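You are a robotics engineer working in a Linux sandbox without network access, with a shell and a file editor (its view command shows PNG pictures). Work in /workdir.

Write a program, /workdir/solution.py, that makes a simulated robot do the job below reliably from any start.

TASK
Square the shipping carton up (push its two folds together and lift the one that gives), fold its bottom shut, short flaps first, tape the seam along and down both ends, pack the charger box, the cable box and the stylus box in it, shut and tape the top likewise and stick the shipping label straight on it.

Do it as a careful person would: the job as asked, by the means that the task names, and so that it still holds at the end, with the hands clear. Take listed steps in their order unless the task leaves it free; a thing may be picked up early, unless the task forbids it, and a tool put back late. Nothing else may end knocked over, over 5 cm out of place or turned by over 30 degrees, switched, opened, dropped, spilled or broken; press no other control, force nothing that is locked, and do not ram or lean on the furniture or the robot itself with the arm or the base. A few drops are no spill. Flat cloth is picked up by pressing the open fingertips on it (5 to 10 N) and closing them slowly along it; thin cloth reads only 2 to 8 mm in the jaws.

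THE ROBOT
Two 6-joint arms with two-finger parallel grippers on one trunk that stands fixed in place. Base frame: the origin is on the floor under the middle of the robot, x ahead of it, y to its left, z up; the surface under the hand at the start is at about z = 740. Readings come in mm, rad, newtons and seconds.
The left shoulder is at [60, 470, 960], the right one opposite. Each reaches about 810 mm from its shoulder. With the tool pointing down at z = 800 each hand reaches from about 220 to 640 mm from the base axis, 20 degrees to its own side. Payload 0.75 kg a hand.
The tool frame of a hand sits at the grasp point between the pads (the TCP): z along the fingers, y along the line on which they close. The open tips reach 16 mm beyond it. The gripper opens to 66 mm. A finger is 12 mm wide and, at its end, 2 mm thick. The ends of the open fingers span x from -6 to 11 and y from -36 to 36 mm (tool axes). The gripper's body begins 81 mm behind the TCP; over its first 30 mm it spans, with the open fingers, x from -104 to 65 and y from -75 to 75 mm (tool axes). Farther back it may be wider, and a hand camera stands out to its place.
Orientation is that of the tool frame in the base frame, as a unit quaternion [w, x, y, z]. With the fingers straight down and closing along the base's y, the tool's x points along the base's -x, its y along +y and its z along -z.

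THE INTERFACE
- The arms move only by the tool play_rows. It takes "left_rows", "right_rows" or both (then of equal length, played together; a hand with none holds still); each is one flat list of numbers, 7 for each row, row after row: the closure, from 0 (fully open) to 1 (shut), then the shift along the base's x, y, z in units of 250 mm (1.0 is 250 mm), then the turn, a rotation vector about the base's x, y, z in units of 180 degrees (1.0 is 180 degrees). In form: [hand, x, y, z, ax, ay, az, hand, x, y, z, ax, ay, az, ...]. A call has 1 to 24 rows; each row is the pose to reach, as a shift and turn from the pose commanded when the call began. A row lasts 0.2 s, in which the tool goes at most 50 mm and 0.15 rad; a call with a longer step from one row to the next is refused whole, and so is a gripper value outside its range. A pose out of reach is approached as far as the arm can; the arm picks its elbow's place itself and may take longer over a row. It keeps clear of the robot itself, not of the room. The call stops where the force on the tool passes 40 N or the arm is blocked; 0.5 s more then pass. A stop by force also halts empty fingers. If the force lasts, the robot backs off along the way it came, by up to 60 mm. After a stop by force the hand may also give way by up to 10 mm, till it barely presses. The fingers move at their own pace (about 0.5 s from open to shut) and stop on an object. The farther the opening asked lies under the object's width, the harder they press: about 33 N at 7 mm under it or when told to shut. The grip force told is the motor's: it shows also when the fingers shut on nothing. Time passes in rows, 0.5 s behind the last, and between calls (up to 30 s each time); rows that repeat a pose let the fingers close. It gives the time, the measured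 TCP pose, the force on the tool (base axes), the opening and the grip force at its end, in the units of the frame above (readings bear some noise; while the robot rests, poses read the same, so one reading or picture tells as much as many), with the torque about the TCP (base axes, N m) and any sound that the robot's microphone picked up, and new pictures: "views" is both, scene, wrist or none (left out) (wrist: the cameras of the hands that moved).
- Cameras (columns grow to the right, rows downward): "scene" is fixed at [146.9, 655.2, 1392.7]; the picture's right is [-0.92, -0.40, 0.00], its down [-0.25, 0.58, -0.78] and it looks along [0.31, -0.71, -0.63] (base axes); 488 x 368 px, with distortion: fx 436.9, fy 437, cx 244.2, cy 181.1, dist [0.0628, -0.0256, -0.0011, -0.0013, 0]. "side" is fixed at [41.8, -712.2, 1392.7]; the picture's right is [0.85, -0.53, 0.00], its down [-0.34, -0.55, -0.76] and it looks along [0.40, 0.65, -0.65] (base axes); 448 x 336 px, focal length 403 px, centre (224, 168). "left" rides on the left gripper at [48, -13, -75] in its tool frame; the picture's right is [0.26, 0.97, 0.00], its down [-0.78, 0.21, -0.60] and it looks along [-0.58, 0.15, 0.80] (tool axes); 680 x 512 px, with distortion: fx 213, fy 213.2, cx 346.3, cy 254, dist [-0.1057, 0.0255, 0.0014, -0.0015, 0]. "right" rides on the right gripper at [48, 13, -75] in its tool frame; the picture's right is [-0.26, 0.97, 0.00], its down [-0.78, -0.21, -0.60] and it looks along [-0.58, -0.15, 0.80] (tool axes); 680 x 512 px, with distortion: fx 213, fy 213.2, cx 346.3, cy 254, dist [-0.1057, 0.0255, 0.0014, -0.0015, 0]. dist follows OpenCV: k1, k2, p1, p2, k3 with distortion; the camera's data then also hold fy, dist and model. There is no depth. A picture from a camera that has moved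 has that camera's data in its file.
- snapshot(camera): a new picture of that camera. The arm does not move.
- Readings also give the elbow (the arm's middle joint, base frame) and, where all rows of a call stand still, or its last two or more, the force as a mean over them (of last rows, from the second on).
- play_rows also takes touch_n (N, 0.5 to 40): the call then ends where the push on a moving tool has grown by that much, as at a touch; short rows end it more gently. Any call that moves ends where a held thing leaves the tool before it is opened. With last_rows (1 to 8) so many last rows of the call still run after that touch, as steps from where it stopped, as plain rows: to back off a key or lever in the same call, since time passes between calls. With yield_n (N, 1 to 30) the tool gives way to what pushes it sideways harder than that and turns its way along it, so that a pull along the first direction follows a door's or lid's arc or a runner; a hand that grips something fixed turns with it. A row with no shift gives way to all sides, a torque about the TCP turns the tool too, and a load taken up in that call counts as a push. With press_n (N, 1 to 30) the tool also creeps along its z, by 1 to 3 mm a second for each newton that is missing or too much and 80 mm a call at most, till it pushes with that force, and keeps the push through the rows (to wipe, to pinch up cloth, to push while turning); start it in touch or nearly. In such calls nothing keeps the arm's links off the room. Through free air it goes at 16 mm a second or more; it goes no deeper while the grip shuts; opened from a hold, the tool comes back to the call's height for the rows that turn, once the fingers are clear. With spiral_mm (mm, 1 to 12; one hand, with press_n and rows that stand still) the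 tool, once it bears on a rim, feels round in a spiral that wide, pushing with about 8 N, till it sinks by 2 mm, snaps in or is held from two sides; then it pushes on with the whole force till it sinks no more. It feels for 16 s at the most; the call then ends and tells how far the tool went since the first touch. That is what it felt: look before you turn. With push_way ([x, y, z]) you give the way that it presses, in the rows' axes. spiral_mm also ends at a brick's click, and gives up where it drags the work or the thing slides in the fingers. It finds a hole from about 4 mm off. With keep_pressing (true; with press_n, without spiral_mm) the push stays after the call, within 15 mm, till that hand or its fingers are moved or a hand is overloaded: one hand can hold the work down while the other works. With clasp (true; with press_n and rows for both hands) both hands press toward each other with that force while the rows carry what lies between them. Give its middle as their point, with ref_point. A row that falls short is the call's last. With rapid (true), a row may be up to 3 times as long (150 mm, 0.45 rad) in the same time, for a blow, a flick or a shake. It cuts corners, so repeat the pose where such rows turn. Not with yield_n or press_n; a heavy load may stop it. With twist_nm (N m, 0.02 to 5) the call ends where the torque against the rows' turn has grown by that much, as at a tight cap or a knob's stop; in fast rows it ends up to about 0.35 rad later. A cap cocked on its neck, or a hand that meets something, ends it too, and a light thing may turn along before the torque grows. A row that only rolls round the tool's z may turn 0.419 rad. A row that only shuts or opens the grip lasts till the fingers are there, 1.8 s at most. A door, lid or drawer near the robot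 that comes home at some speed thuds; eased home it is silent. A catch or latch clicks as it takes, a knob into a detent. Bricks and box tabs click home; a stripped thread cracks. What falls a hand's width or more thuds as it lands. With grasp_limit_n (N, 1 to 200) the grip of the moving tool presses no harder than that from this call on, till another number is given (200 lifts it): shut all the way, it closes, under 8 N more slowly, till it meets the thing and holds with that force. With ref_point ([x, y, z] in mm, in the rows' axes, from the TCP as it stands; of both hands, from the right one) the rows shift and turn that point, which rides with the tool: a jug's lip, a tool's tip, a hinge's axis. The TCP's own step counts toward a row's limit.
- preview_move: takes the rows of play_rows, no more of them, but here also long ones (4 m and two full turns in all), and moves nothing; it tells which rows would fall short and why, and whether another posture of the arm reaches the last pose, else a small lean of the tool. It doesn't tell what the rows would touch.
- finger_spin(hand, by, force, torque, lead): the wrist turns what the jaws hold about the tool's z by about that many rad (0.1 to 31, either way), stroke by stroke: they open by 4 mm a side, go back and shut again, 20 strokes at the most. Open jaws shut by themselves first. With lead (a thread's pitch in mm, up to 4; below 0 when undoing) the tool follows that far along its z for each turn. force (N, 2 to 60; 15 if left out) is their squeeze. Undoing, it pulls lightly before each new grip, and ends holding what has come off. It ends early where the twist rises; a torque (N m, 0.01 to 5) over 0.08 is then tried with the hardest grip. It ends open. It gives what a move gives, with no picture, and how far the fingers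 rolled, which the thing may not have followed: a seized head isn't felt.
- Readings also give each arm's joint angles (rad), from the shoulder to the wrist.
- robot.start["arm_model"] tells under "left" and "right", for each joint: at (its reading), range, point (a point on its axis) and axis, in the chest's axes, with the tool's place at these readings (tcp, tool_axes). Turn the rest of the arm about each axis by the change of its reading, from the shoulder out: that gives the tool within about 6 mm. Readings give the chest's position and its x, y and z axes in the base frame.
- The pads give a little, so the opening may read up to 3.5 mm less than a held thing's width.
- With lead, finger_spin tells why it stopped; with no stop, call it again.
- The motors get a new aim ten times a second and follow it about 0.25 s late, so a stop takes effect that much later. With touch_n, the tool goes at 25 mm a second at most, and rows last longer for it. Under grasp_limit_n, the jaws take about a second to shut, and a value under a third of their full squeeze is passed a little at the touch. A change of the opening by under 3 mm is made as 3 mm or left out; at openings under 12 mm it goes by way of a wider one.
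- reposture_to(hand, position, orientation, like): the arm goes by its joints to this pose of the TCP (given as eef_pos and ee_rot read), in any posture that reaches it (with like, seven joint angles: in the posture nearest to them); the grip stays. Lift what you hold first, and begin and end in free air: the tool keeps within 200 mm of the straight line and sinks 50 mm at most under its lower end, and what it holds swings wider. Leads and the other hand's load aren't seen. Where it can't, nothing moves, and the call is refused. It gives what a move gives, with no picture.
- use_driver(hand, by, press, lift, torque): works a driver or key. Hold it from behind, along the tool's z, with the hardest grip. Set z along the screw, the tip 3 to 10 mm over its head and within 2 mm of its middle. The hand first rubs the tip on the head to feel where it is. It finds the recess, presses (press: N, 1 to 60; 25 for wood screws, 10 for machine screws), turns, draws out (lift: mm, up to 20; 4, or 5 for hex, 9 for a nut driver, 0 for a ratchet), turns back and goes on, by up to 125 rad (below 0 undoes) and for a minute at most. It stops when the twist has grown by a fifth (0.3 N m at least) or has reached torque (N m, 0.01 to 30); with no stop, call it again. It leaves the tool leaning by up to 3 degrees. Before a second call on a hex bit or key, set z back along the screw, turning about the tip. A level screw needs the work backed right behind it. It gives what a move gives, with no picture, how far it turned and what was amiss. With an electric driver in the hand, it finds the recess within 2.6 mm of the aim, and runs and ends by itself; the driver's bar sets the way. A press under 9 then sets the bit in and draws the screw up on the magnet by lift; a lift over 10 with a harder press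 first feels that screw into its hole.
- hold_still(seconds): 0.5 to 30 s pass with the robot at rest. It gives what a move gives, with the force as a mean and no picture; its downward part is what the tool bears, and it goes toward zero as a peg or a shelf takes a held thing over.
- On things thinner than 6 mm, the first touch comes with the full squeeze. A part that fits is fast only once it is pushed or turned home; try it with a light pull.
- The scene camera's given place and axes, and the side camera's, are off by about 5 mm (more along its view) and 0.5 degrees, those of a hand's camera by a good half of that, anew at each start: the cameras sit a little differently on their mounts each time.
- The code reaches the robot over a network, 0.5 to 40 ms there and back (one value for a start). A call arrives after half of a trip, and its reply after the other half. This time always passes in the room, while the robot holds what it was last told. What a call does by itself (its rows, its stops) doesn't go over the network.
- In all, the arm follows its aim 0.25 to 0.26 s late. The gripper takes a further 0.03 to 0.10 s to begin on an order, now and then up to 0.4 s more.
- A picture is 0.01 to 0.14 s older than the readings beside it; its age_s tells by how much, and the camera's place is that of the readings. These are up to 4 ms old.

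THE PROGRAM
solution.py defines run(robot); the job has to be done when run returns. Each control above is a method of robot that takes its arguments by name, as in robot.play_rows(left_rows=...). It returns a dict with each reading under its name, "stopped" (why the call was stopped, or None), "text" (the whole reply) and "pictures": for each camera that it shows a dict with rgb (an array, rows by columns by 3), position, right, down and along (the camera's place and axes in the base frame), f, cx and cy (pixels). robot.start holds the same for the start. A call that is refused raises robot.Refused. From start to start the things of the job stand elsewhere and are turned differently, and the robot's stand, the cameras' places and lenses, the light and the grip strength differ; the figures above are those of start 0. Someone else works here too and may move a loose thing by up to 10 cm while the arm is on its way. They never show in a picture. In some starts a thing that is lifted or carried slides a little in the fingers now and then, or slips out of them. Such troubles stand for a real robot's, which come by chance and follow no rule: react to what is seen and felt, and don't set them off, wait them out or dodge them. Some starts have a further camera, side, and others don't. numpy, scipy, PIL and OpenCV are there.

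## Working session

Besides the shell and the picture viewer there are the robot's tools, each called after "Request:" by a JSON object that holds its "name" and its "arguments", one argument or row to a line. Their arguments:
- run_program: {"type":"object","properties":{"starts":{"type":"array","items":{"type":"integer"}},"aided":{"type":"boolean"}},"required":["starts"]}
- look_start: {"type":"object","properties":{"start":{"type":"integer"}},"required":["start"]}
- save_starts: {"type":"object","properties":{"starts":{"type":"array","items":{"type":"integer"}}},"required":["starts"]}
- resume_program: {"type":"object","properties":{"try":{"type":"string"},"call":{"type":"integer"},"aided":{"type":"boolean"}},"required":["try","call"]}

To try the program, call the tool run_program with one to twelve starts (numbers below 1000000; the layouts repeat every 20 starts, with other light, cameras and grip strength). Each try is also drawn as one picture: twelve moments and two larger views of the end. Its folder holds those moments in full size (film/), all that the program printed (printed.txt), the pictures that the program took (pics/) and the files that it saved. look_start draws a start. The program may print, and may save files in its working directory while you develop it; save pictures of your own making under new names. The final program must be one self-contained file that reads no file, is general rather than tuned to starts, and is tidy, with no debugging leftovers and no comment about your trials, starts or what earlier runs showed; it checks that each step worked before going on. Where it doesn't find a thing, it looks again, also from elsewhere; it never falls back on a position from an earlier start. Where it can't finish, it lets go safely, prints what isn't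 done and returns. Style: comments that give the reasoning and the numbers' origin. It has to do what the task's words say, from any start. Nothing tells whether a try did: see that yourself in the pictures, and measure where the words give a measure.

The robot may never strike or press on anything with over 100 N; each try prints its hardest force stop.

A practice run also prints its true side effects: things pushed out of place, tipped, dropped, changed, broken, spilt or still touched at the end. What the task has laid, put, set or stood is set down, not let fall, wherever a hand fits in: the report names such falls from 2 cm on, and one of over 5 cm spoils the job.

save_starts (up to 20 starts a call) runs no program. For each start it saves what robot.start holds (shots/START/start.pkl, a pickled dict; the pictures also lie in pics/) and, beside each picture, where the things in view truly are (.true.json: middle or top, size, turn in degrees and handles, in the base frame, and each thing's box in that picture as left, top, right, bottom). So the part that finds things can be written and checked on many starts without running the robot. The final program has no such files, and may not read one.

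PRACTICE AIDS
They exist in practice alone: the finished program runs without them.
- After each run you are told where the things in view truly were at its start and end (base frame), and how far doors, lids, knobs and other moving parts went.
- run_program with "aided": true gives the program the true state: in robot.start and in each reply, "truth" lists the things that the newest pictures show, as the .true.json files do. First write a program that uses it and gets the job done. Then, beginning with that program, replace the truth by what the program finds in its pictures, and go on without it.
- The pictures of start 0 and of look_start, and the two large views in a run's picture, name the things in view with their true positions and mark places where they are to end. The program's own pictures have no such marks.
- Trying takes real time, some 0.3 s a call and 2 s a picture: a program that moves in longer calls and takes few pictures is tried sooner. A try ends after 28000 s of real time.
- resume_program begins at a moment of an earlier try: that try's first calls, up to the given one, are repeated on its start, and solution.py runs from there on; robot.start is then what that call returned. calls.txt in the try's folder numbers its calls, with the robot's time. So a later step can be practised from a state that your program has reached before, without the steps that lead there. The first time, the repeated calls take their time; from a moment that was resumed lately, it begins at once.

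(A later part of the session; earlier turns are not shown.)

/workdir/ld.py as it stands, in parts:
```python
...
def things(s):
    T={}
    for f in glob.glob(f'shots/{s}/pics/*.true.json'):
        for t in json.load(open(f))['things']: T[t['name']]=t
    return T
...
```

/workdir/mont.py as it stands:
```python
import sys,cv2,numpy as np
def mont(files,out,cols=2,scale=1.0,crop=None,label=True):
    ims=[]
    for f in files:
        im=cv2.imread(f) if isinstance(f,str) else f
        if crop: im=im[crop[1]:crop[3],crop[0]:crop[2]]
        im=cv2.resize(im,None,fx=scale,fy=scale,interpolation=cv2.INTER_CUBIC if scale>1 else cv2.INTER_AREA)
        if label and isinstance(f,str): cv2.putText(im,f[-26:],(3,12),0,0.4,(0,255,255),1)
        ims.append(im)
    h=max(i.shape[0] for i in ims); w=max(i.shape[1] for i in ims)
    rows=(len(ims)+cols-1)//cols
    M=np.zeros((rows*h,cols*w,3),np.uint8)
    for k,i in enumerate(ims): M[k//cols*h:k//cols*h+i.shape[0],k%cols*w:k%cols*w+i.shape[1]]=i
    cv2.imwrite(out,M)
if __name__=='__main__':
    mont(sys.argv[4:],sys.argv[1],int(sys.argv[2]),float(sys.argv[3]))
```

View /workdir/v/a.png

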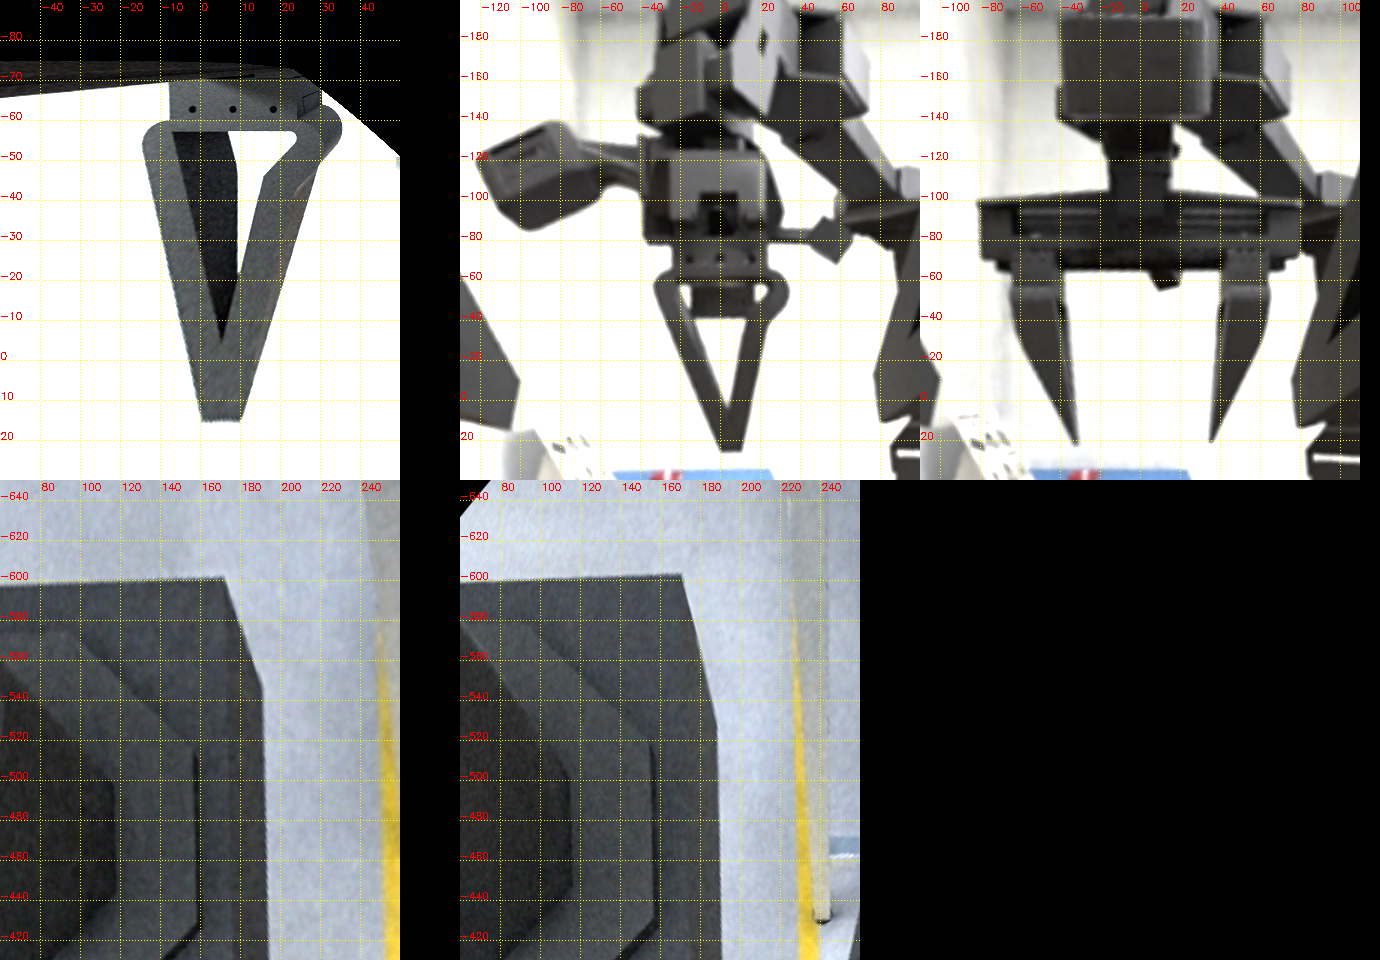

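```bash
cd /workdir && ls -la && cat src/10_geom.py && cat src/30_view.py
```

```text
total 115172
drwxr-xr-x  9 agent agent      4096 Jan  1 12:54 .
drwxr-xr-x 22 root  root       4096 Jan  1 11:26 ..
-rw-r--r--  1 agent agent 117858690 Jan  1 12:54 cal1.pkl
-rw-r--r--  1 agent agent      3523 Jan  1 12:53 cal1.py
-rw-r--r--  1 agent agent      1676 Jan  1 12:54 cal2.py
-rw-r--r--  1 agent agent      3769 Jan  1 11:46 dev.py
drwxr-xr-x  2 agent agent      4096 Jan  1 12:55 exp
-rw-r--r--  1 agent agent      1258 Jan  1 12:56 ld.py
-rw-r--r--  1 agent agent       808 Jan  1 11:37 mont.py
drwxr-xr-x  2 agent agent      4096 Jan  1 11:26 pics
drwxr-xr-x 10 agent agent      4096 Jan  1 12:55 runs
drwxr-xr-x 22 agent agent      4096 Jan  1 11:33 shots
-rw-r--r--  1 agent agent      8271 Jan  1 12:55 solution.py
drwxr-xr-x  2 agent agent      4096 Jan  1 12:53 src
drwxr-xr-x  3 agent agent      4096 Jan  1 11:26 start0
drwxr-xr-x  2 agent agent      4096 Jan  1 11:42 v
import numpy as np
import cv2
from scipy import ndimage, optimize
from scipy.spatial.transform import Rotation

HANDS = ("left", "right")
TABLE = 740.0                   # height of the table top (task sheet)
EX, EY, EZ = np.eye(3)


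class Failed(Exception):
    """A step did not work and cannot be put right."""


# ------------------------------------------------------------------ geometry
# Poses are 4 x 4 matrices in mm; angles in the task's steps are in degrees.

def vec(*a):
    return np.array(a, float)


def unit(v):
    return np.asarray(v, float) / np.linalg.norm(v)


def pose(p=(0, 0, 0), rot=None):
    t = np.eye(4)
    t[:3, 3] = p
    if rot is not None:
        t[:3, :3] = rot
    return t


def shift(x, y, z):
    return pose((x, y, z))


def rot_of(v):
    return cv2.Rodrigues(np.asarray(v, float))[0]


def rotvec(rot):
    return Rotation.from_matrix(rot[:3, :3]).as_rotvec()


def turn(axis, degrees, about=(0, 0, 0)):
    rot = rot_of(unit(axis) * np.radians(degrees))
    return pose(np.asarray(about, float) - rot @ about, rot)


def inv(t):
    return pose(-t[:3, :3].T @ t[:3, 3], t[:3, :3].T)


def at(t, points):
    return np.asarray(points, float) @ t[:3, :3].T + t[:3, 3]


def moved(t, d):
    return pose(t[:3, 3] + d, t[:3, :3])


def aim(p, z, y):
    """Tool pose at p with the fingers along z, closing as nearly along y as can be."""
    z = unit(z)
    y = unit(y - z * np.dot(y, z))
    return pose(p, np.column_stack([np.cross(y, z), y, z]))


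def flat_pose(x, y, yaw, z=TABLE):
    return shift(x, y, z) @ turn(EZ, yaw)


def yaw_of(t):
    return np.degrees(np.arctan2(t[1, 0], t[0, 0]))


def wrap(degrees, period=360.0):
    return (degrees + period / 2) % period - period / 2


def gap(a, b):
    """Distance in mm and angle in rad between two poses."""
    cos = (np.sum(a[:3, :3] * b[:3, :3]) - 1) / 2
    return np.linalg.norm(a[:3, 3] - b[:3, 3]), np.arccos(np.clip(cos, -1, 1))


def blend(a, b, s):
    step = rot_of(s * rotvec(b[:3, :3] @ a[:3, :3].T))
    return pose(a[:3, 3] + s * (b[:3, 3] - a[:3, 3]), step @ a[:3, :3])


def nudged(t, d):
    """The pose shifted by d[:3] and turned about its own origin by the rotation vector d[3:]."""
    return pose(t[:3, 3] + d[:3], rot_of(d[3:6]) @ t[:3, :3])


def offset(a, b):
    """The six numbers that nudge a into b."""
    return np.r_[b[:3, 3] - a[:3, 3], rotvec(b[:3, :3] @ a[:3, :3].T)]


# ---------------------------------------------------------------- kinematics
# Link lengths and joint ranges as robot.start["arm_model"] gives them; its third joint is fixed.

SIDE = {"left": -1, "right": 1}
UPPER_OUT, UPPER, FOREARM, HAND = 60.0, 300.0, 300.0, 199.7
LIMITS = np.array([[-3.054, 3.054], [-1.815, 1.221], [0.035, 3.106],
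                   [-3.054, 3.054], [-1.832, 2.199], [-3.054, 3.054]])
TOOL_AXES = np.array([[0, 0, 1.0], [0, 1, 0], [-1, 0, 0]])


def shoulder(hand):
    return vec(60, -470 * SIDE[hand], 960)


def spin(axis, a):
    c, s = np.cos(a), np.sin(a)
    return np.array([[[1, 0, 0], [0, c, -s], [0, s, c]], [[c, 0, s], [0, 1, 0], [-s, 0, c]],
                     [[c, -s, 0], [s, c, 0], [0, 0, 1]]][axis])


def chain(hand, q):
    """Tool pose, the six joint axes and a point on each."""
    s, top = SIDE[hand], shoulder(hand)
    waist = spin(2, s * q[0])
    elbow = top + waist @ spin(1, q[1]) @ (UPPER_OUT, 0, UPPER)
    fore = waist @ spin(1, q[1] + q[2] - np.pi / 2)
    wrist = elbow + FOREARM * fore[:, 0]
    rolled = fore @ spin(0, s * q[3])
    last = rolled @ spin(1, q[4]) @ spin(0, s * q[5])
    axes = np.array([s * EZ, waist[:, 1], waist[:, 1], s * fore[:, 0], rolled[:, 1], s * last[:, 0]])
    points = np.array([top, top, elbow, wrist, wrist, wrist])
    return pose(wrist + HAND * last[:, 0], last @ TOOL_AXES), axes, points


def forward(hand, q):
    return chain(hand, q)[0]


def jacobian(hand, q):
    tool, axes, points = chain(hand, q)
    return np.vstack([np.cross(axes, tool[:3, 3] - points).T, axes.T])


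def inverse(hand, tool, flip=False):
    """Joint angles with the elbow up; beyond reach the elbow's angle comes out under its limit."""
    s = SIDE[hand]
    w = tool[:3, 3] - HAND * tool[:3, 2] - shoulder(hand)
    heading, out = np.arctan2(w[1], w[0]), np.hypot(w[0], w[1])
    upper, crook = np.hypot(UPPER_OUT, UPPER), np.arctan2(UPPER_OUT, UPPER)
    cos = (w @ w - upper ** 2 - FOREARM ** 2) / (2 * upper * FOREARM)
    bend = np.arccos(np.clip(cos, -1, 1))
    lift = np.arctan2(out, w[2]) - crook - np.arctan2(FOREARM * np.sin(bend), upper + FOREARM * np.cos(bend))
    elbow = bend + crook if cos <= 1 else 1 - cos
    m = (spin(2, heading) @ spin(1, lift + bend + crook - np.pi / 2)).T @ tool[:3, :3] @ TOOL_AXES.T
    f = -1 if flip else 1
    return vec(s * heading, lift, elbow, s * np.arctan2(f * m[1, 0], -f * m[2, 0]),
               f * np.arccos(np.clip(m[0, 0], -1, 1)), s * np.arctan2(f * m[0, 1], f * m[0, 2]))


# ------------------------------------------------------------------- pictures

class View:
    """A picture with its camera's lens and pose (x right, y down, z along)."""

    def __init__(self, picture):
        self.rgb = np.asarray(picture["rgb"], np.float32)
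        self.log = np.log(cv2.GaussianBlur(self.rgb, (0, 0), 0.8) + 6)
        self.focal = vec(picture["f"], picture.get("fy", picture["f"]))
        self.centre = vec(picture["cx"], picture["cy"])
        self.dist = np.asarray(picture.get("dist", np.zeros(5)), float)
        u, _, v = np.linalg.svd(np.column_stack([picture["right"], picture["down"], picture["along"]]))
        self.camera = pose(picture["position"], u @ v)
        self.free = np.ones(self.rgb.shape[:2], np.uint8)

    def project(self, points, camera=None):
        """Pixels of points; far off the picture for those behind the lens or outside its field."""
        camera = self.camera if camera is None else camera
        c = (points - camera[:3, 3]) @ camera[:3, :3]
        depth = np.maximum(c[..., 2], 1.0)
        x, y = c[..., 0] / depth, c[..., 1] / depth
        r2 = x * x + y * y
        k1, k2, p1, p2 = self.dist[:4]
        scale = 1 + k1 * r2 + k2 * r2 * r2
        pixels = np.stack([x * scale + 2 * p1 * x * y + p2 * (r2 + 2 * x * x),
                           y * scale + p1 * (r2 + 2 * y * y) + 2 * p2 * x * y], -1) * self.focal + self.centre
        pixels[(c[..., 2] <= 1) | (r2 > (6 if k2 > 0 else 1))] = -1000
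        return pixels

    def rays(self, pixels):
        """Directions in the base frame that the pixels look along."""
        lens = np.array([[self.focal[0], 0, self.centre[0]], [0, self.focal[1], self.centre[1]], [0, 0, 1]])
        plain = cv2.undistortPointsIter(np.asarray(pixels, float).reshape(-1, 1, 2), lens, self.dist, None, None,
                                        (cv2.TERM_CRITERIA_COUNT, 30, 0))[:, 0]
        return np.c_[plain, np.ones(len(plain))] @ self.camera[:3, :3].T

    def on_plane(self, pixels, height):
        rays = self.rays(pixels)
        eye = self.camera[:3, 3]
        return eye + rays * ((height - eye[2]) / np.minimum(rays[:, 2], -1e-3))[:, None]

    def sample(self, image, pixels, border=0):
        flat = np.asarray(pixels, np.float32).reshape(-1, 2)
        padded = np.r_[flat, np.zeros((-len(flat) % 1024, 2), np.float32)].reshape(-1, 1024, 2)
        out = cv2.remap(image, padded, None, cv2.INTER_LINEAR, borderValue=border)
        return out.reshape((-1,) + image.shape[2:])[:len(flat)].reshape(pixels.shape[:-1] + image.shape[2:])

    def sees(self, pixels):
        return self.sample(self.free * 255, pixels) == 255
```

```bash
cd /workdir && cat exp/base2.py && cat exp/e4.py && cat ld.py && cat cal1.py && cat cal2.py
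```

```text
import pickle,sys,json
np.set_printoptions(precision=1,suppress=True,linewidth=200)
def rpose(r,h):
    w,x,y,z=r[h+'_ee_rot']; return pose(r[h+'_eef_pos'],Rotation.from_quat([x,y,z,w]).as_matrix())
def q6(r,h): return np.array(r[h+'_joint angles'])[[0,1,3,4,5,6]]
DOWN=lambda *p: aim(p,-EZ,EY)
class B:
    def __init__(s,robot):
        s.robot=robot; s.r=robot.start; s.n=0; s.log=[]
        s.cmd={h:rpose(s.r,h) for h in HANDS}; s.g={h:0 for h in HANDS}
    def truth(s,name):
        for t in s.r['truth']:
            if t['name']==name: return t
    def sync(s,h,T):
        x,y,z,w=Rotation.from_matrix(T[:3,:3]).as_quat()
        s.r=s.robot.reposture_to(hand=h,position=T[:3,3].tolist(),orientation=[w,x,y,z]); s.n+=1; s.cmd[h]=T; s.rec()
    def play(s,W,views=None,mm=45,rad=.14,hold=0,**k):
        N=len(next(iter(W.values()))); X={h:[] for h in W}; prev={h:s.cmd[h] for h in W}
        for i in range(N):
            n=max(int(max(gap(prev[h],W[h][i])[0]/mm,gap(prev[h],W[h][i])[1]/rad))+1 for h in W)
            for h in W: X[h]+=[blend(prev[h],W[h][i],(j+1)/n) for j in range(n)]; prev[h]=W[h][i]
        for h in W: X[h]+=X[h][-1:]*hold; N=len(X[h])
        for a in range(0,N,24):
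            kw=dict(k)
            for h in W: kw[h+'_rows']=[float(x) for T in X[h][a:a+24] for x in (s.g[h],*(offset(s.cmd[h],T)/[250,250,250,np.pi,np.pi,np.pi]))]
            if views and a+24>=N: kw['views']=views
            s.r=s.robot.play_rows(**kw); s.n+=1
            for h in W: s.cmd[h]=X[h][a:a+24][-1]
            if s.r['stopped']:
                print('STOPPED',s.r['stopped']); s.cmd={h:rpose(s.r,h) for h in HANDS}
            s.rec()
            if s.r['stopped']: break
        for h in W: s.show(h)
    def rec(s):
        d=dict(s.r); d['cmd']=dict(s.cmd); d['n']=s.n; s.log.append(d)
    def show(s,h):
        r=s.r; e=offset(s.cmd[h],rpose(r,h))
        print(f"#{s.n} {h[0]} at{np.array(r[h+'_eef_pos'])} err{e[:3]}{np.degrees(e[3:])} F{np.array(r[h+'_force'])} T{r[h+'_torque']} op {r[h+'_opening']} {r[h+'_finger_force']}",r.get('sound',''))
def run(robot):
    b=B(robot); so=sys.stdout; sys.stdout=open('out.txt','w')
    try: main(b)
    finally: sys.stdout.close(); sys.stdout=so; pickle.dump(b.log,open('log.pkl','wb'))
def jm(b,**k):
    W={}
    for h,T in k.items():
        c0=inverse(h,b.cmd[h]); q=inverse(h,T); print(h,np.round(q,2))
        W[h]=[forward(h,c0+(q-c0)*i/15) for i in range(1,16)]
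    b.play(W,hold=1)
def snap(b,c):
    r=b.robot.snapshot(camera=c); b.n+=1; d=dict(b.r); d['pictures']=r['pictures']; d['n']=b.n; d['cmd']=dict(b.cmd); b.log.append(d)
def main(b):
    jm(b,left=aim((420,250,1150),(1,0,-.3),EY),right=aim((420,-300,1150),(1,0,-.3),EY))
    for g in(0,.35,.7,1):
        b.g={h:g for h in HANDS}; b.play({h:[b.cmd[h]] for h in HANDS},hold=4,views='wrist')
    b.g={h:0 for h in HANDS}
    jm(b,left=aim((300,90,1050),(0,-1,-.5),EX),right=aim((300,-90,1040),-EZ,EY))
    snap(b,'left')
    jm(b,right=aim((300,-90,1040),-EZ,-EX)); snap(b,'left')
    b.g['right']=1; b.play({'right':[b.cmd['right']]},hold=4); snap(b,'left'); b.g['right']=0
    jm(b,left=aim((300,250,1050),(-.3,0,-1),EY),right=aim((300,-300,1050),(-.3,0,-1),EY)); snap(b,'left'); snap(b,'right')
    jm(b,left=aim((260,250,950),(-.4,0,-1),EY),right=aim((260,-300,950),(-.4,0,-1),EY)); snap(b,'left'); snap(b,'right')
import glob,pickle,json,os
for f in sorted(glob.glob('/workdir/src/*.py')): exec(compile(open(f).read(),f,'exec'))
from mont import mont
np.set_printoptions(precision=2,suppress=True,linewidth=200)
def last(k=1): return sorted(glob.glob('runs/*'))[-k]
def rpose(r,h):
    w,x,y,z=r[h+'_ee_rot']; return pose(r[h+'_eef_pos'],Rotation.from_quat([x,y,z,w]).as_matrix())
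def q6(r,h): return np.array(r[h+'_joint angles'])[[0,1,3,4,5,6]]
def things(s):
    T={}
    for f in glob.glob(f'shots/{s}/pics/*.true.json'):
        for t in json.load(open(f))['things']: T[t['name']]=t
    return T
def load(D): return pickle.load(open(D+'/log.pkl','rb'))
def plane(v,T,u0,u1,v0,v1,s=2,grid=20,gain=1.0):
    "picture of the plane z=0 of frame T; columns = T's x, rows = T's y"
    X,Y=np.meshgrid(np.arange(u0,u1,1/s),np.arange(v0,v1,1/s)); P=at(T,np.dstack([X,Y,0*X]))
    im=np.clip(v.sample(v.rgb,v.project(P))*gain,0,255).astype(np.uint8)[:,:,::-1].copy()
    if grid:
        for x in range(-1000,1000,grid):
            if u0<x<u1: im[::3,int((x-u0)*s)]=(0,255,255); cv2.putText(im,str(x),(int((x-u0)*s)+1,10),0,.33,(0,0,255),1)
            if v0<x<v1: im[int((x-v0)*s),::3]=(0,255,255); cv2.putText(im,str(x),(0,int((x-v0)*s)-1),0,.33,(0,0,255),1)
    return im
from ld import *
import sys
def flat_edges(d):
    # segments with the card on their left seen from above
    s,s2,xb,xl,yr,yl,yc,zb,zl=d
    zy=lambda y: zb-1-(zb-1-zl)*(y-35)/150
    E=[((xb,yr+s,zb),(xb,yc-s,zb)),((-xb,yc-s,zb),(-xb,yr+s,zb)),
       ((xl,yc+s2,zy(yc)),(xl,yl-s2,zy(yl))),((-xl,yl-s2,zy(yl)),(-xl,yc+s2,zy(yc))),
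       ((53,yr+s,zb),(xb,yr+s,zb)),((-xb,yr+s,zb),(-53,yr+s,zb)),((-48,yr,zb),(48,yr,zb)),
       ((xl,yl-s2,zl),(53,yl-s2,zl)),((-53,yl-s2,zl),(-xl,yl-s2,zl)),((48,yl,zl),(-48,yl,zl)),
       ((xb,yc-s,zb),(53,yc-s,zb)),((-53,yc-s,zb),(-xb,yc-s,zb)),((53,yc+s2,zy(yc)),(xl,yc+s2,zy(yc))),((-xl,yc+s2,zy(yc)),(-53,yc+s2,zy(yc)))]
    return np.array(E,float)
D0=vec(3,3,127,123,-185,185,35,12.5,7)
def pts(E,n=14):
    t=np.linspace(.06,.94,n)[None,:,None]; P=(E[:,:1]*(1-t)+E[:,1:]*t).reshape(-1,3)
    T=np.repeat(E[:,1]-E[:,0],n,0); T/=np.linalg.norm(T,axis=1)[:,None]; return P,T
def search(v,cam,P,T,reach):
    u=v.project(P,cam); t=v.project(P+T,cam)-u; t/=np.linalg.norm(t,axis=1)[:,None]+1e-9
    n=np.c_[-t[:,1],t[:,0]]   # outward
    s=np.arange(-reach-2,reach+2.01,.5)
    g=u[:,None,None]+n[:,None,None]*s[None,:,None,None]+t[:,None,None]*np.array([-1.5,0,1.5])[None,None,:,None]
    pr=v.sample(v.log[...,1].copy(),g).mean(2); ok=v.sees(g[:,:,1]).all(1)
    d=(pr[:,:-4]-pr[:,4:])[:,2:-2]; s=s[4:-4]
    k=np.argmax(np.minimum(d,.35+.2*d)*np.exp(-.5*(s/reach)**2),1); i=np.arange(len(k)); k=np.clip(k,1,len(s)-2)
    a,b,c=d[i,k-1],d[i,k],d[i,k+1]; off=s[k]+.5*np.clip((a-c)/(2*(a-2*b+c)-1e-9),-.5,.5)
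    return u+n*off[:,None],n,ok&(b>.05)
def fitcam(v,F,d):
    P,T=pts(flat_edges(d)); P=at(F,P); T=T@F[:3,:3].T
    G=cv2.GaussianBlur(v.log[...,1],(0,0),2.5); gx=cv2.Sobel(G,cv2.CV_32F,1,0)/8*v.free; gy=cv2.Sobel(G,cv2.CV_32F,0,1)/8*v.free; gg=np.dstack([gx,gy]).astype(np.float32)
    best=(-9,None)
    P0,T0=P[:140:2],T[:140:2]
    for w in np.stack(np.meshgrid(*[np.radians(np.arange(-6,6.1,1.5))]*3),-1).reshape(-1,3):
        cam=nudged(v.camera,np.r_[0,0,0,w]); u=v.project(P0,cam); t=v.project(P0+T0,cam)-u; t/=np.linalg.norm(t,axis=1)[:,None]+1e-9
        sc=np.clip((v.sample(gg,u)*np.c_[t[:,1],-t[:,0]]).sum(1),0,.03).sum()
        if sc>best[0]: best=sc,w
    x=np.r_[0,0,0,best[1]]
    for reach in(12,10,7,5,3,2.5):
        q,n,ok=search(v,nudged(v.camera,x),P,T,reach)
        if reach>5: ok[140:]=False
        f=lambda x: np.r_[((v.project(P[ok],nudged(v.camera,x))-q[ok])*n[ok]).sum(1),x[:3]/30]
        R=optimize.least_squares(f,x,loss='soft_l1',f_scale=reach/6,x_scale=[1,1,1,.005,.005,.005]); x=R.x
    return x,np.median(abs(R.fun)),ok,q,n,np.sqrt(np.diag(np.linalg.inv(R.jac.T@R.jac)))
if __name__=='__main__':
  out=[]
  for D,c,yaw in(('runs/006_start4',(375,-250),0),('runs/006_start0',(371.9,-185),-2.3)):
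    L=load(D); F=flat_pose(*c,yaw)
    for h in HANDS:
        Rs=[r for r in L if h in r['pictures']]
        dark=np.percentile([r['pictures'][h]['rgb'].max(2) for r in Rs],90,axis=0)<75
        free=~ndimage.binary_dilation(ndimage.binary_closing(dark,iterations=3),iterations=4)
        for r in Rs:
            v=View(r['pictures'][h]); v.free=free.astype(np.uint8)
            x,e,ok,q,n,sd=fitcam(v,F,D0)
            out.append(dict(D=D,h=h,F=F,q=q6(r,h),cmd=r['cmd'][h],tool=rpose(r,h),cam=v.camera,x=x,e=e,ok=ok,px=q,nrm=n,sd=sd,pic=r['pictures'][h]))
            if len(out)%4==0: print(D[-2:],h[0],np.round(q6(r,h),1),np.round(x[:3]),np.round(np.degrees(x[3:]),1),round(e,2),ok.sum())
  pickle.dump(out,open('cal1.pkl','wb'))
from cal1 import *
O=pickle.load(open('cal1.pkl','rb'))
def grav(h,q):
    T,ax,pt=chain(h,q); W=pt[3]; E=pt[2]; S=pt[0]
    ms=[(0.8,(S+E)/2,2),(0.8,(E+W)/2,3),(0.9,W+100*T[:3,2],6)]
    return np.array([sum(np.cross(c-pt[j],-9.81*m*EZ)@ax[j] for m,c,k in ms if j<k) for j in range(6)])/1000
def mA(o,x): return forward(o['h'],o['q']+x[:6])@inv(forward(o['h'],o['q']))@o['tool']
def mB(o,x): return forward(o['h'],o['q']+x[:6]+np.r_[0,x[6:10],0]*o['g'][0:6])@inv(forward(o['h'],o['q']))@o['tool']
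def mC(o,x):
    a=mA(o,x); return pose(o['tool'][:3,3]+x[6:9]*200,a[:3,:3])
def mD(o,x):
    a=mA(o,x); b=mA(o,x[6:12]); return pose(b[:3,3],a[:3,:3])
def mE(o,x): return nudged(mA(o,x),np.r_[x[6:9]*200,x[9:12]])
def mF(o,x): return nudged(mB(o,x),np.r_[x[10:13]*200,x[13:16]])
for o in O: o['g']=grav(o['h'],o['q']); o['mount']=inv(o['tool'])@o['cam']; o['true']=nudged(o['cam'],o['x'])
if __name__=='__main__':
 for D in('runs/006_start4','runs/006_start0'):
  for h in HANDS:
    S=[o for o in O if o['D']==D and o['h']==h and o['e']<.35 and o['sd'][:3].max()<1.5]
    print(D,h,len(S))
    for name,m,n in(('A',mA,6),('B',mB,10),('C',mC,9),('D',mD,12),('E',mE,12),('F',mF,16)):
        def f(x): 
            return np.concatenate([offset(m(o,x[6:])@nudged(o['mount'],x[:6]*[200,200,200,1,1,1]),o['true'])*[1,1,1,200,200,200] for o in S]+[x[:6]*100,x[6:]*10])
        R=optimize.least_squares(f,np.zeros(n+6),loss='soft_l1'); r=R.fun[:len(S)*6].reshape(-1,6)
        print('  ',name,'rms',np.sqrt((r[:,:3]**2).mean()).round(1),np.degrees(np.sqrt((r[:,3:]**2).mean())/200).round(2),'mount',np.round(R.x[:3]*200,1),np.degrees(R.x[3:6]).round(1),np.degrees(R.x[6:]).round(1))
```

View /workdir/start0/pics/000_scene.png

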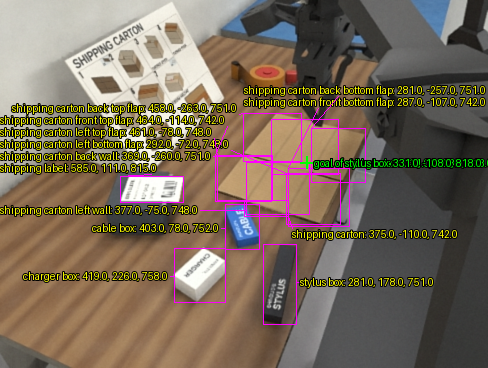

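```bash
cd /workdir && python3 -c "
from ld import *
T=things(0)
for k,t in T.items(): print({a:b for a,b in t.items() if a!='box'})
for s in range(20):
    T=things(s)
    def f(n):
        t=T.get(n)
        if not t: return '-'
        p=t.get('middle') or t.get('top')
        return '%d,%d,%d'%(p[0],p[1],t.get('turn',0) if not isinstance(t.get('turn'),list) else t['turn'][-1])
    print(s,*[f(n) for n in T if n in()],*[n[:5]+':'+f(n) for n in ('shipping carton','charger box','cable box','stylus box','shipping label','tape gun')])
"; ls v runs
```

```text
{'name': 'shipping carton', 'centre': [375.0, -110.0, 742.0], 'size': [220.0, 101.0, 4.0], 'yaw': -92.0, 'tilt': 0, 'foot_top_z': [740.0, 743.0]}
{'name': 'charger box', 'centre': [419.0, 226.0, 758.0], 'size': [80.0, 52.0, 36.0], 'yaw': 76.0, 'tilt': 0, 'foot_top_z': [740.0, 776.0]}
{'name': 'shipping carton inside', 'top': [331.0, -108.0, 818.0], 'size': [208.0, 138.0], 'yaw': -92.0}
{'name': 'cable box', 'centre': [403.0, 78.0, 752.0], 'size': [96.0, 45.0, 24.0], 'yaw': -49.0, 'tilt': 0, 'foot_top_z': [740.0, 764.0]}
{'name': 'stylus box', 'centre': [281.0, 178.0, 751.0], 'size': [160.0, 32.0, 22.0], 'yaw': -80.0, 'tilt': 0, 'foot_top_z': [740.0, 762.0]}
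{'name': 'shipping label', 'centre': [585.0, 111.0, 815.0], 'size': [76.0, 114.0, 0.0], 'yaw': -67.0, 'tilt': 0, 'foot_top_z': [814.0, 816.0]}
{'name': 'shipping carton left bottom flap', 'centre': [292.0, -72.0, 748.0], 'handles': [[261.0, -95.0, 749.0]], 'moves': 'turns', 'axis': [-0.04, -1.0, 0.03], 'pivot': [330.0, -73.0, 748.0], 'now': 0.0, 'shut_open': [90.0, 0.0]}
{'name': 'shipping carton front bottom flap', 'centre': [287.0, -107.0, 742.0], 'handles': [[258.0, -70.0, 742.0]], 'moves': 'turns', 'axis': [0.04, 1.0, 0.0], 'pivot': [325.0, -108.0, 742.0], 'now': 0.0, 'shut_open': [90.0, 0.0]}
{'name': 'shipping carton left wall', 'centre': [377.0, -75.0, 748.0], 'moves': 'turns', 'axis': [-1.0, 0.04, 0.0], 'pivot': [374.0, -150.0, 749.0], 'now': 2.0, 'shut_open': [90.0, 0.0]}
{'name': 'shipping carton back bottom flap', 'centre': [281.0, -257.0, 751.0], 'handles': [[250.0, -291.0, 751.0]], 'moves': 'turns', 'axis': [-0.04, -1.0, 0.0], 'pivot': [319.0, -258.0, 751.0], 'now': 0.0, 'shut_open': [90.0, 0.0]}
{'name': 'shipping carton back wall', 'centre': [369.0, -260.0, 751.0], 'moves': 'turns', 'axis': [-1.0, 0.04, 0.0], 'pivot': [365.0, -370.0, 749.0], 'now': 178.0, 'shut_open': [90.0, 0.0]}
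{'name': 'shipping carton left top flap', 'centre': [461.0, -78.0, 748.0], 'handles': [[491.0, -79.0, 748.0]], 'moves': 'turns', 'axis': [0.04, 1.0, -0.03], 'pivot': [423.0, -77.0, 748.0], 'now': 0.0, 'shut_open': [90.0, 0.0]}
{'name': 'shipping carton right bottom flap', 'centre': [283.0, -292.0, 744.0], 'handles': [[254.0, -267.0, 744.0]], 'moves': 'turns', 'axis': [0.04, 1.0, -0.03], 'pivot': [321.0, -293.0, 744.0], 'now': -0.0, 'shut_open': [90.0, 0.0]}
{'name': 'shipping carton front top flap', 'centre': [464.0, -114.0, 742.0], 'handles': [[494.0, -115.0, 742.0]], 'moves': 'turns', 'axis': [-0.04, -1.0, 0.0], 'pivot': [426.0, -112.0, 742.0], 'now': 0.0, 'shut_open': [90.0, 0.0]}
{'name': 'shipping carton right wall', 'centre': [368.0, -295.0, 744.0], 'moves': 'turns', 'axis': [-1.0, 0.04, 0.0], 'pivot': [371.0, -220.0, 743.0], 'now': 2.0, 'shut_open': [90.0, 0.0]}
{'name': 'shipping carton back top flap', 'centre': [458.0, -263.0, 751.0], 'handles': [[488.0, -265.0, 751.0]], 'moves': 'turns', 'axis': [0.04, 1.0, 0.0], 'pivot': [420.0, -262.0, 751.0], 'now': 0.0, 'shut_open': [90.0, 0.0]}
runs:
002_start18
003_start8
004_start19
005_start0
005_start13
006_start0
006_start4
007_start18

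v:
a.png
b.pngTraceback (most recent call last):
  File "<string>", line 12, in <module>
    print(s,*[f(n) for n in T if n in()],*[n[:5]+':'+f(n) for n in ('shipping carton','charger box','cable box','stylus box','shipping label','tape gun')])
                                                     ~^^^
  File "<string>", line 11, in f
    return '%d,%d,%d'%(p[0],p[1],t.get('turn',0) if not isinstance(t.get('turn'),list) else t['turn'][-1])
                       ~^^^
TypeError: 'NoneType' object is not subscriptable
```

```bash
cd /workdir && python3 -c "
from ld import *
for s in range(20):
    T=things(s)
    def f(n):
        t=T.get(n)
        if not t: return '-'
        p=t['centre']
        return '%d,%d,%d'%(p[0],p[1],t['yaw'])
    print(s,*[n[:5]+':'+f(n) for n in ('shipping carton','charger box','cable box','stylus box','shipping label','tape gun')])
print(things(8).get('tape gun'))
print(sorted(set(k for s in range(20) for k in things(s))))
"; ls runs/003_start8 runs/003_start8/pics | head -50
```

```text
0 shipp:375,-110,-92 charg:419,226,76 cable:403,78,-49 stylu:281,178,-80 shipp:585,111,-67 tape :-
1 shipp:321,-224,-91 charg:348,-23,-114 cable:455,173,0 stylu:251,68,-93 shipp:526,45,-124 tape :-
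2 shipp:378,-210,-86 charg:513,-29,-168 cable:337,87,107 stylu:270,75,-88 shipp:485,95,-90 tape :-
3 shipp:- charg:494,-3,-95 cable:555,233,54 stylu:392,132,-102 shipp:624,64,-88 tape :-
4 shipp:375,-175,-90 charg:357,4,-106 cable:392,135,107 stylu:252,113,-85 shipp:485,95,-90 tape :-
5 shipp:434,-181,-67 charg:431,33,176 cable:444,169,11 stylu:314,58,-107 shipp:597,64,-62 tape :-
6 shipp:- charg:461,-119,-162 cable:495,139,20 stylu:425,32,161 shipp:585,-5,-90 tape :-
7 shipp:408,-272,-75 charg:394,-89,-90 cable:328,116,4 stylu:291,17,-175 shipp:488,-12,-98 tape :-
8 shipp:317,-161,-65 charg:313,25,-87 cable:230,209,-72 stylu:270,110,10 shipp:470,54,-70 tape :-
9 shipp:344,-239,-96 charg:281,-62,-86 cable:536,-108,-172 stylu:287,109,143 shipp:423,35,-84 tape :-
10 shipp:421,-165,-53 charg:355,132,119 cable:607,-70,-26 stylu:340,28,-165 shipp:562,55,-85 tape :-
11 shipp:300,-242,-78 charg:264,-54,162 cable:262,247,175 stylu:412,-20,-176 shipp:335,88,-89 tape :-
12 shipp:455,-258,-100 charg:434,-39,-106 cable:408,142,101 stylu:320,25,-88 shipp:535,45,-90 tape :-
13 shipp:425,-175,-90 charg:427,10,13 cable:434,150,140 stylu:329,128,106 shipp:535,95,-90 tape :-
14 shipp:424,-91,-92 charg:356,84,37 cable:357,255,98 stylu:258,123,-97 shipp:526,179,-107 tape :-
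15 shipp:395,-259,-108 charg:386,-58,-7 cable:320,160,-34 stylu:220,25,-88 shipp:435,45,-90 tape :-
16 shipp:495,-277,-98 charg:495,-84,-64 cable:423,98,-126 stylu:371,-53,102 shipp:574,62,-90 tape :-
17 shipp:475,-275,-90 charg:454,-111,-21 cable:446,138,-80 stylu:415,30,174 shipp:585,-5,-90 tape :-
18 shipp:475,-175,-90 charg:477,-3,-59 cable:455,112,122 stylu:370,75,-88 shipp:585,95,-90 tape :-
19 shipp:401,-132,-90 charg:370,62,-165 cable:375,262,-33 stylu:257,96,-95 shipp:523,117,-60 tape :-
None
['cable box', 'charger box', 'label feeder', 'leaflet', 'red tape gun', 'shipping carton', 'shipping carton back bottom flap', 'shipping carton back top flap', 'shipping carton back wall', 'shipping carton front bottom flap', 'shipping carton front top flap', 'shipping carton inside', 'shipping carton left bottom flap', 'shipping carton left top flap', 'shipping carton left wall', 'shipping carton right bottom flap', 'shipping carton right top flap', 'shipping carton right wall', 'shipping label', 'stylus box']
runs/003_start8:
calls.txt
film
film.png
log.pkl
pics
printed.txt
solution.py

runs/003_start8/pics:
000_left.json
000_left.png
000_right.json
000_right.png
000_scene.json
000_scene.png
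000_side.json
000_side.png
002_right.json
002_right.png
003_right.json
003_right.png
004_right.json
004_right.png
006_right.json
006_right.png
007_right.json
007_right.png
008_right.json
008_right.png
009_right.json
009_right.png
011_right.json
011_right.png
013_right.json
013_right.png
016_right.json
016_right.png
020_right.json
020_right.png
024_right.json
024_right.png
029_right.json
029_right.png
033_right.json
033_right.png
```

```bash
cd /workdir && python3 mont.py v/a.png 2 1 runs/003_start8/pics/0{06,08,20,24,29,33}_right.png; python3 -c "
from ld import *
for s in range(20):
    T=things(s); t=T.get('red tape gun'); l=T.get('leaflet'); f=T.get('label feeder')
    print(s,t and (t['centre'],t['yaw']),l and (l['centre'],l['yaw']))
print(things(8).get('red tape gun'))
"
```

```text
0 None None
1 None None
2 None None
3 None None
4 None None
5 ([422.0, -557.0, 769.0], 7.0) None
6 ([499.0, -686.0, 769.0], 10.0) None
7 ([422.0, -658.0, 769.0], -8.0) None
8 None ([633.0, -243.0, 873.0], -88.0)
9 None ([635.0, -385.0, 873.0], -94.0)
10 None ([782.0, -228.0, 873.0], -91.0)
11 ([486.0, -602.0, 769.0], 17.0) ([622.0, -259.0, 873.0], -92.0)
12 None None
13 None None
14 None ([704.0, -155.0, 873.0], -108.0)
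15 None None
16 None None
17 None None
18 ([499.0, -586.0, 769.0], 10.0) ([824.0, -250.0, 873.0], -90.0)
19 None None
None
```

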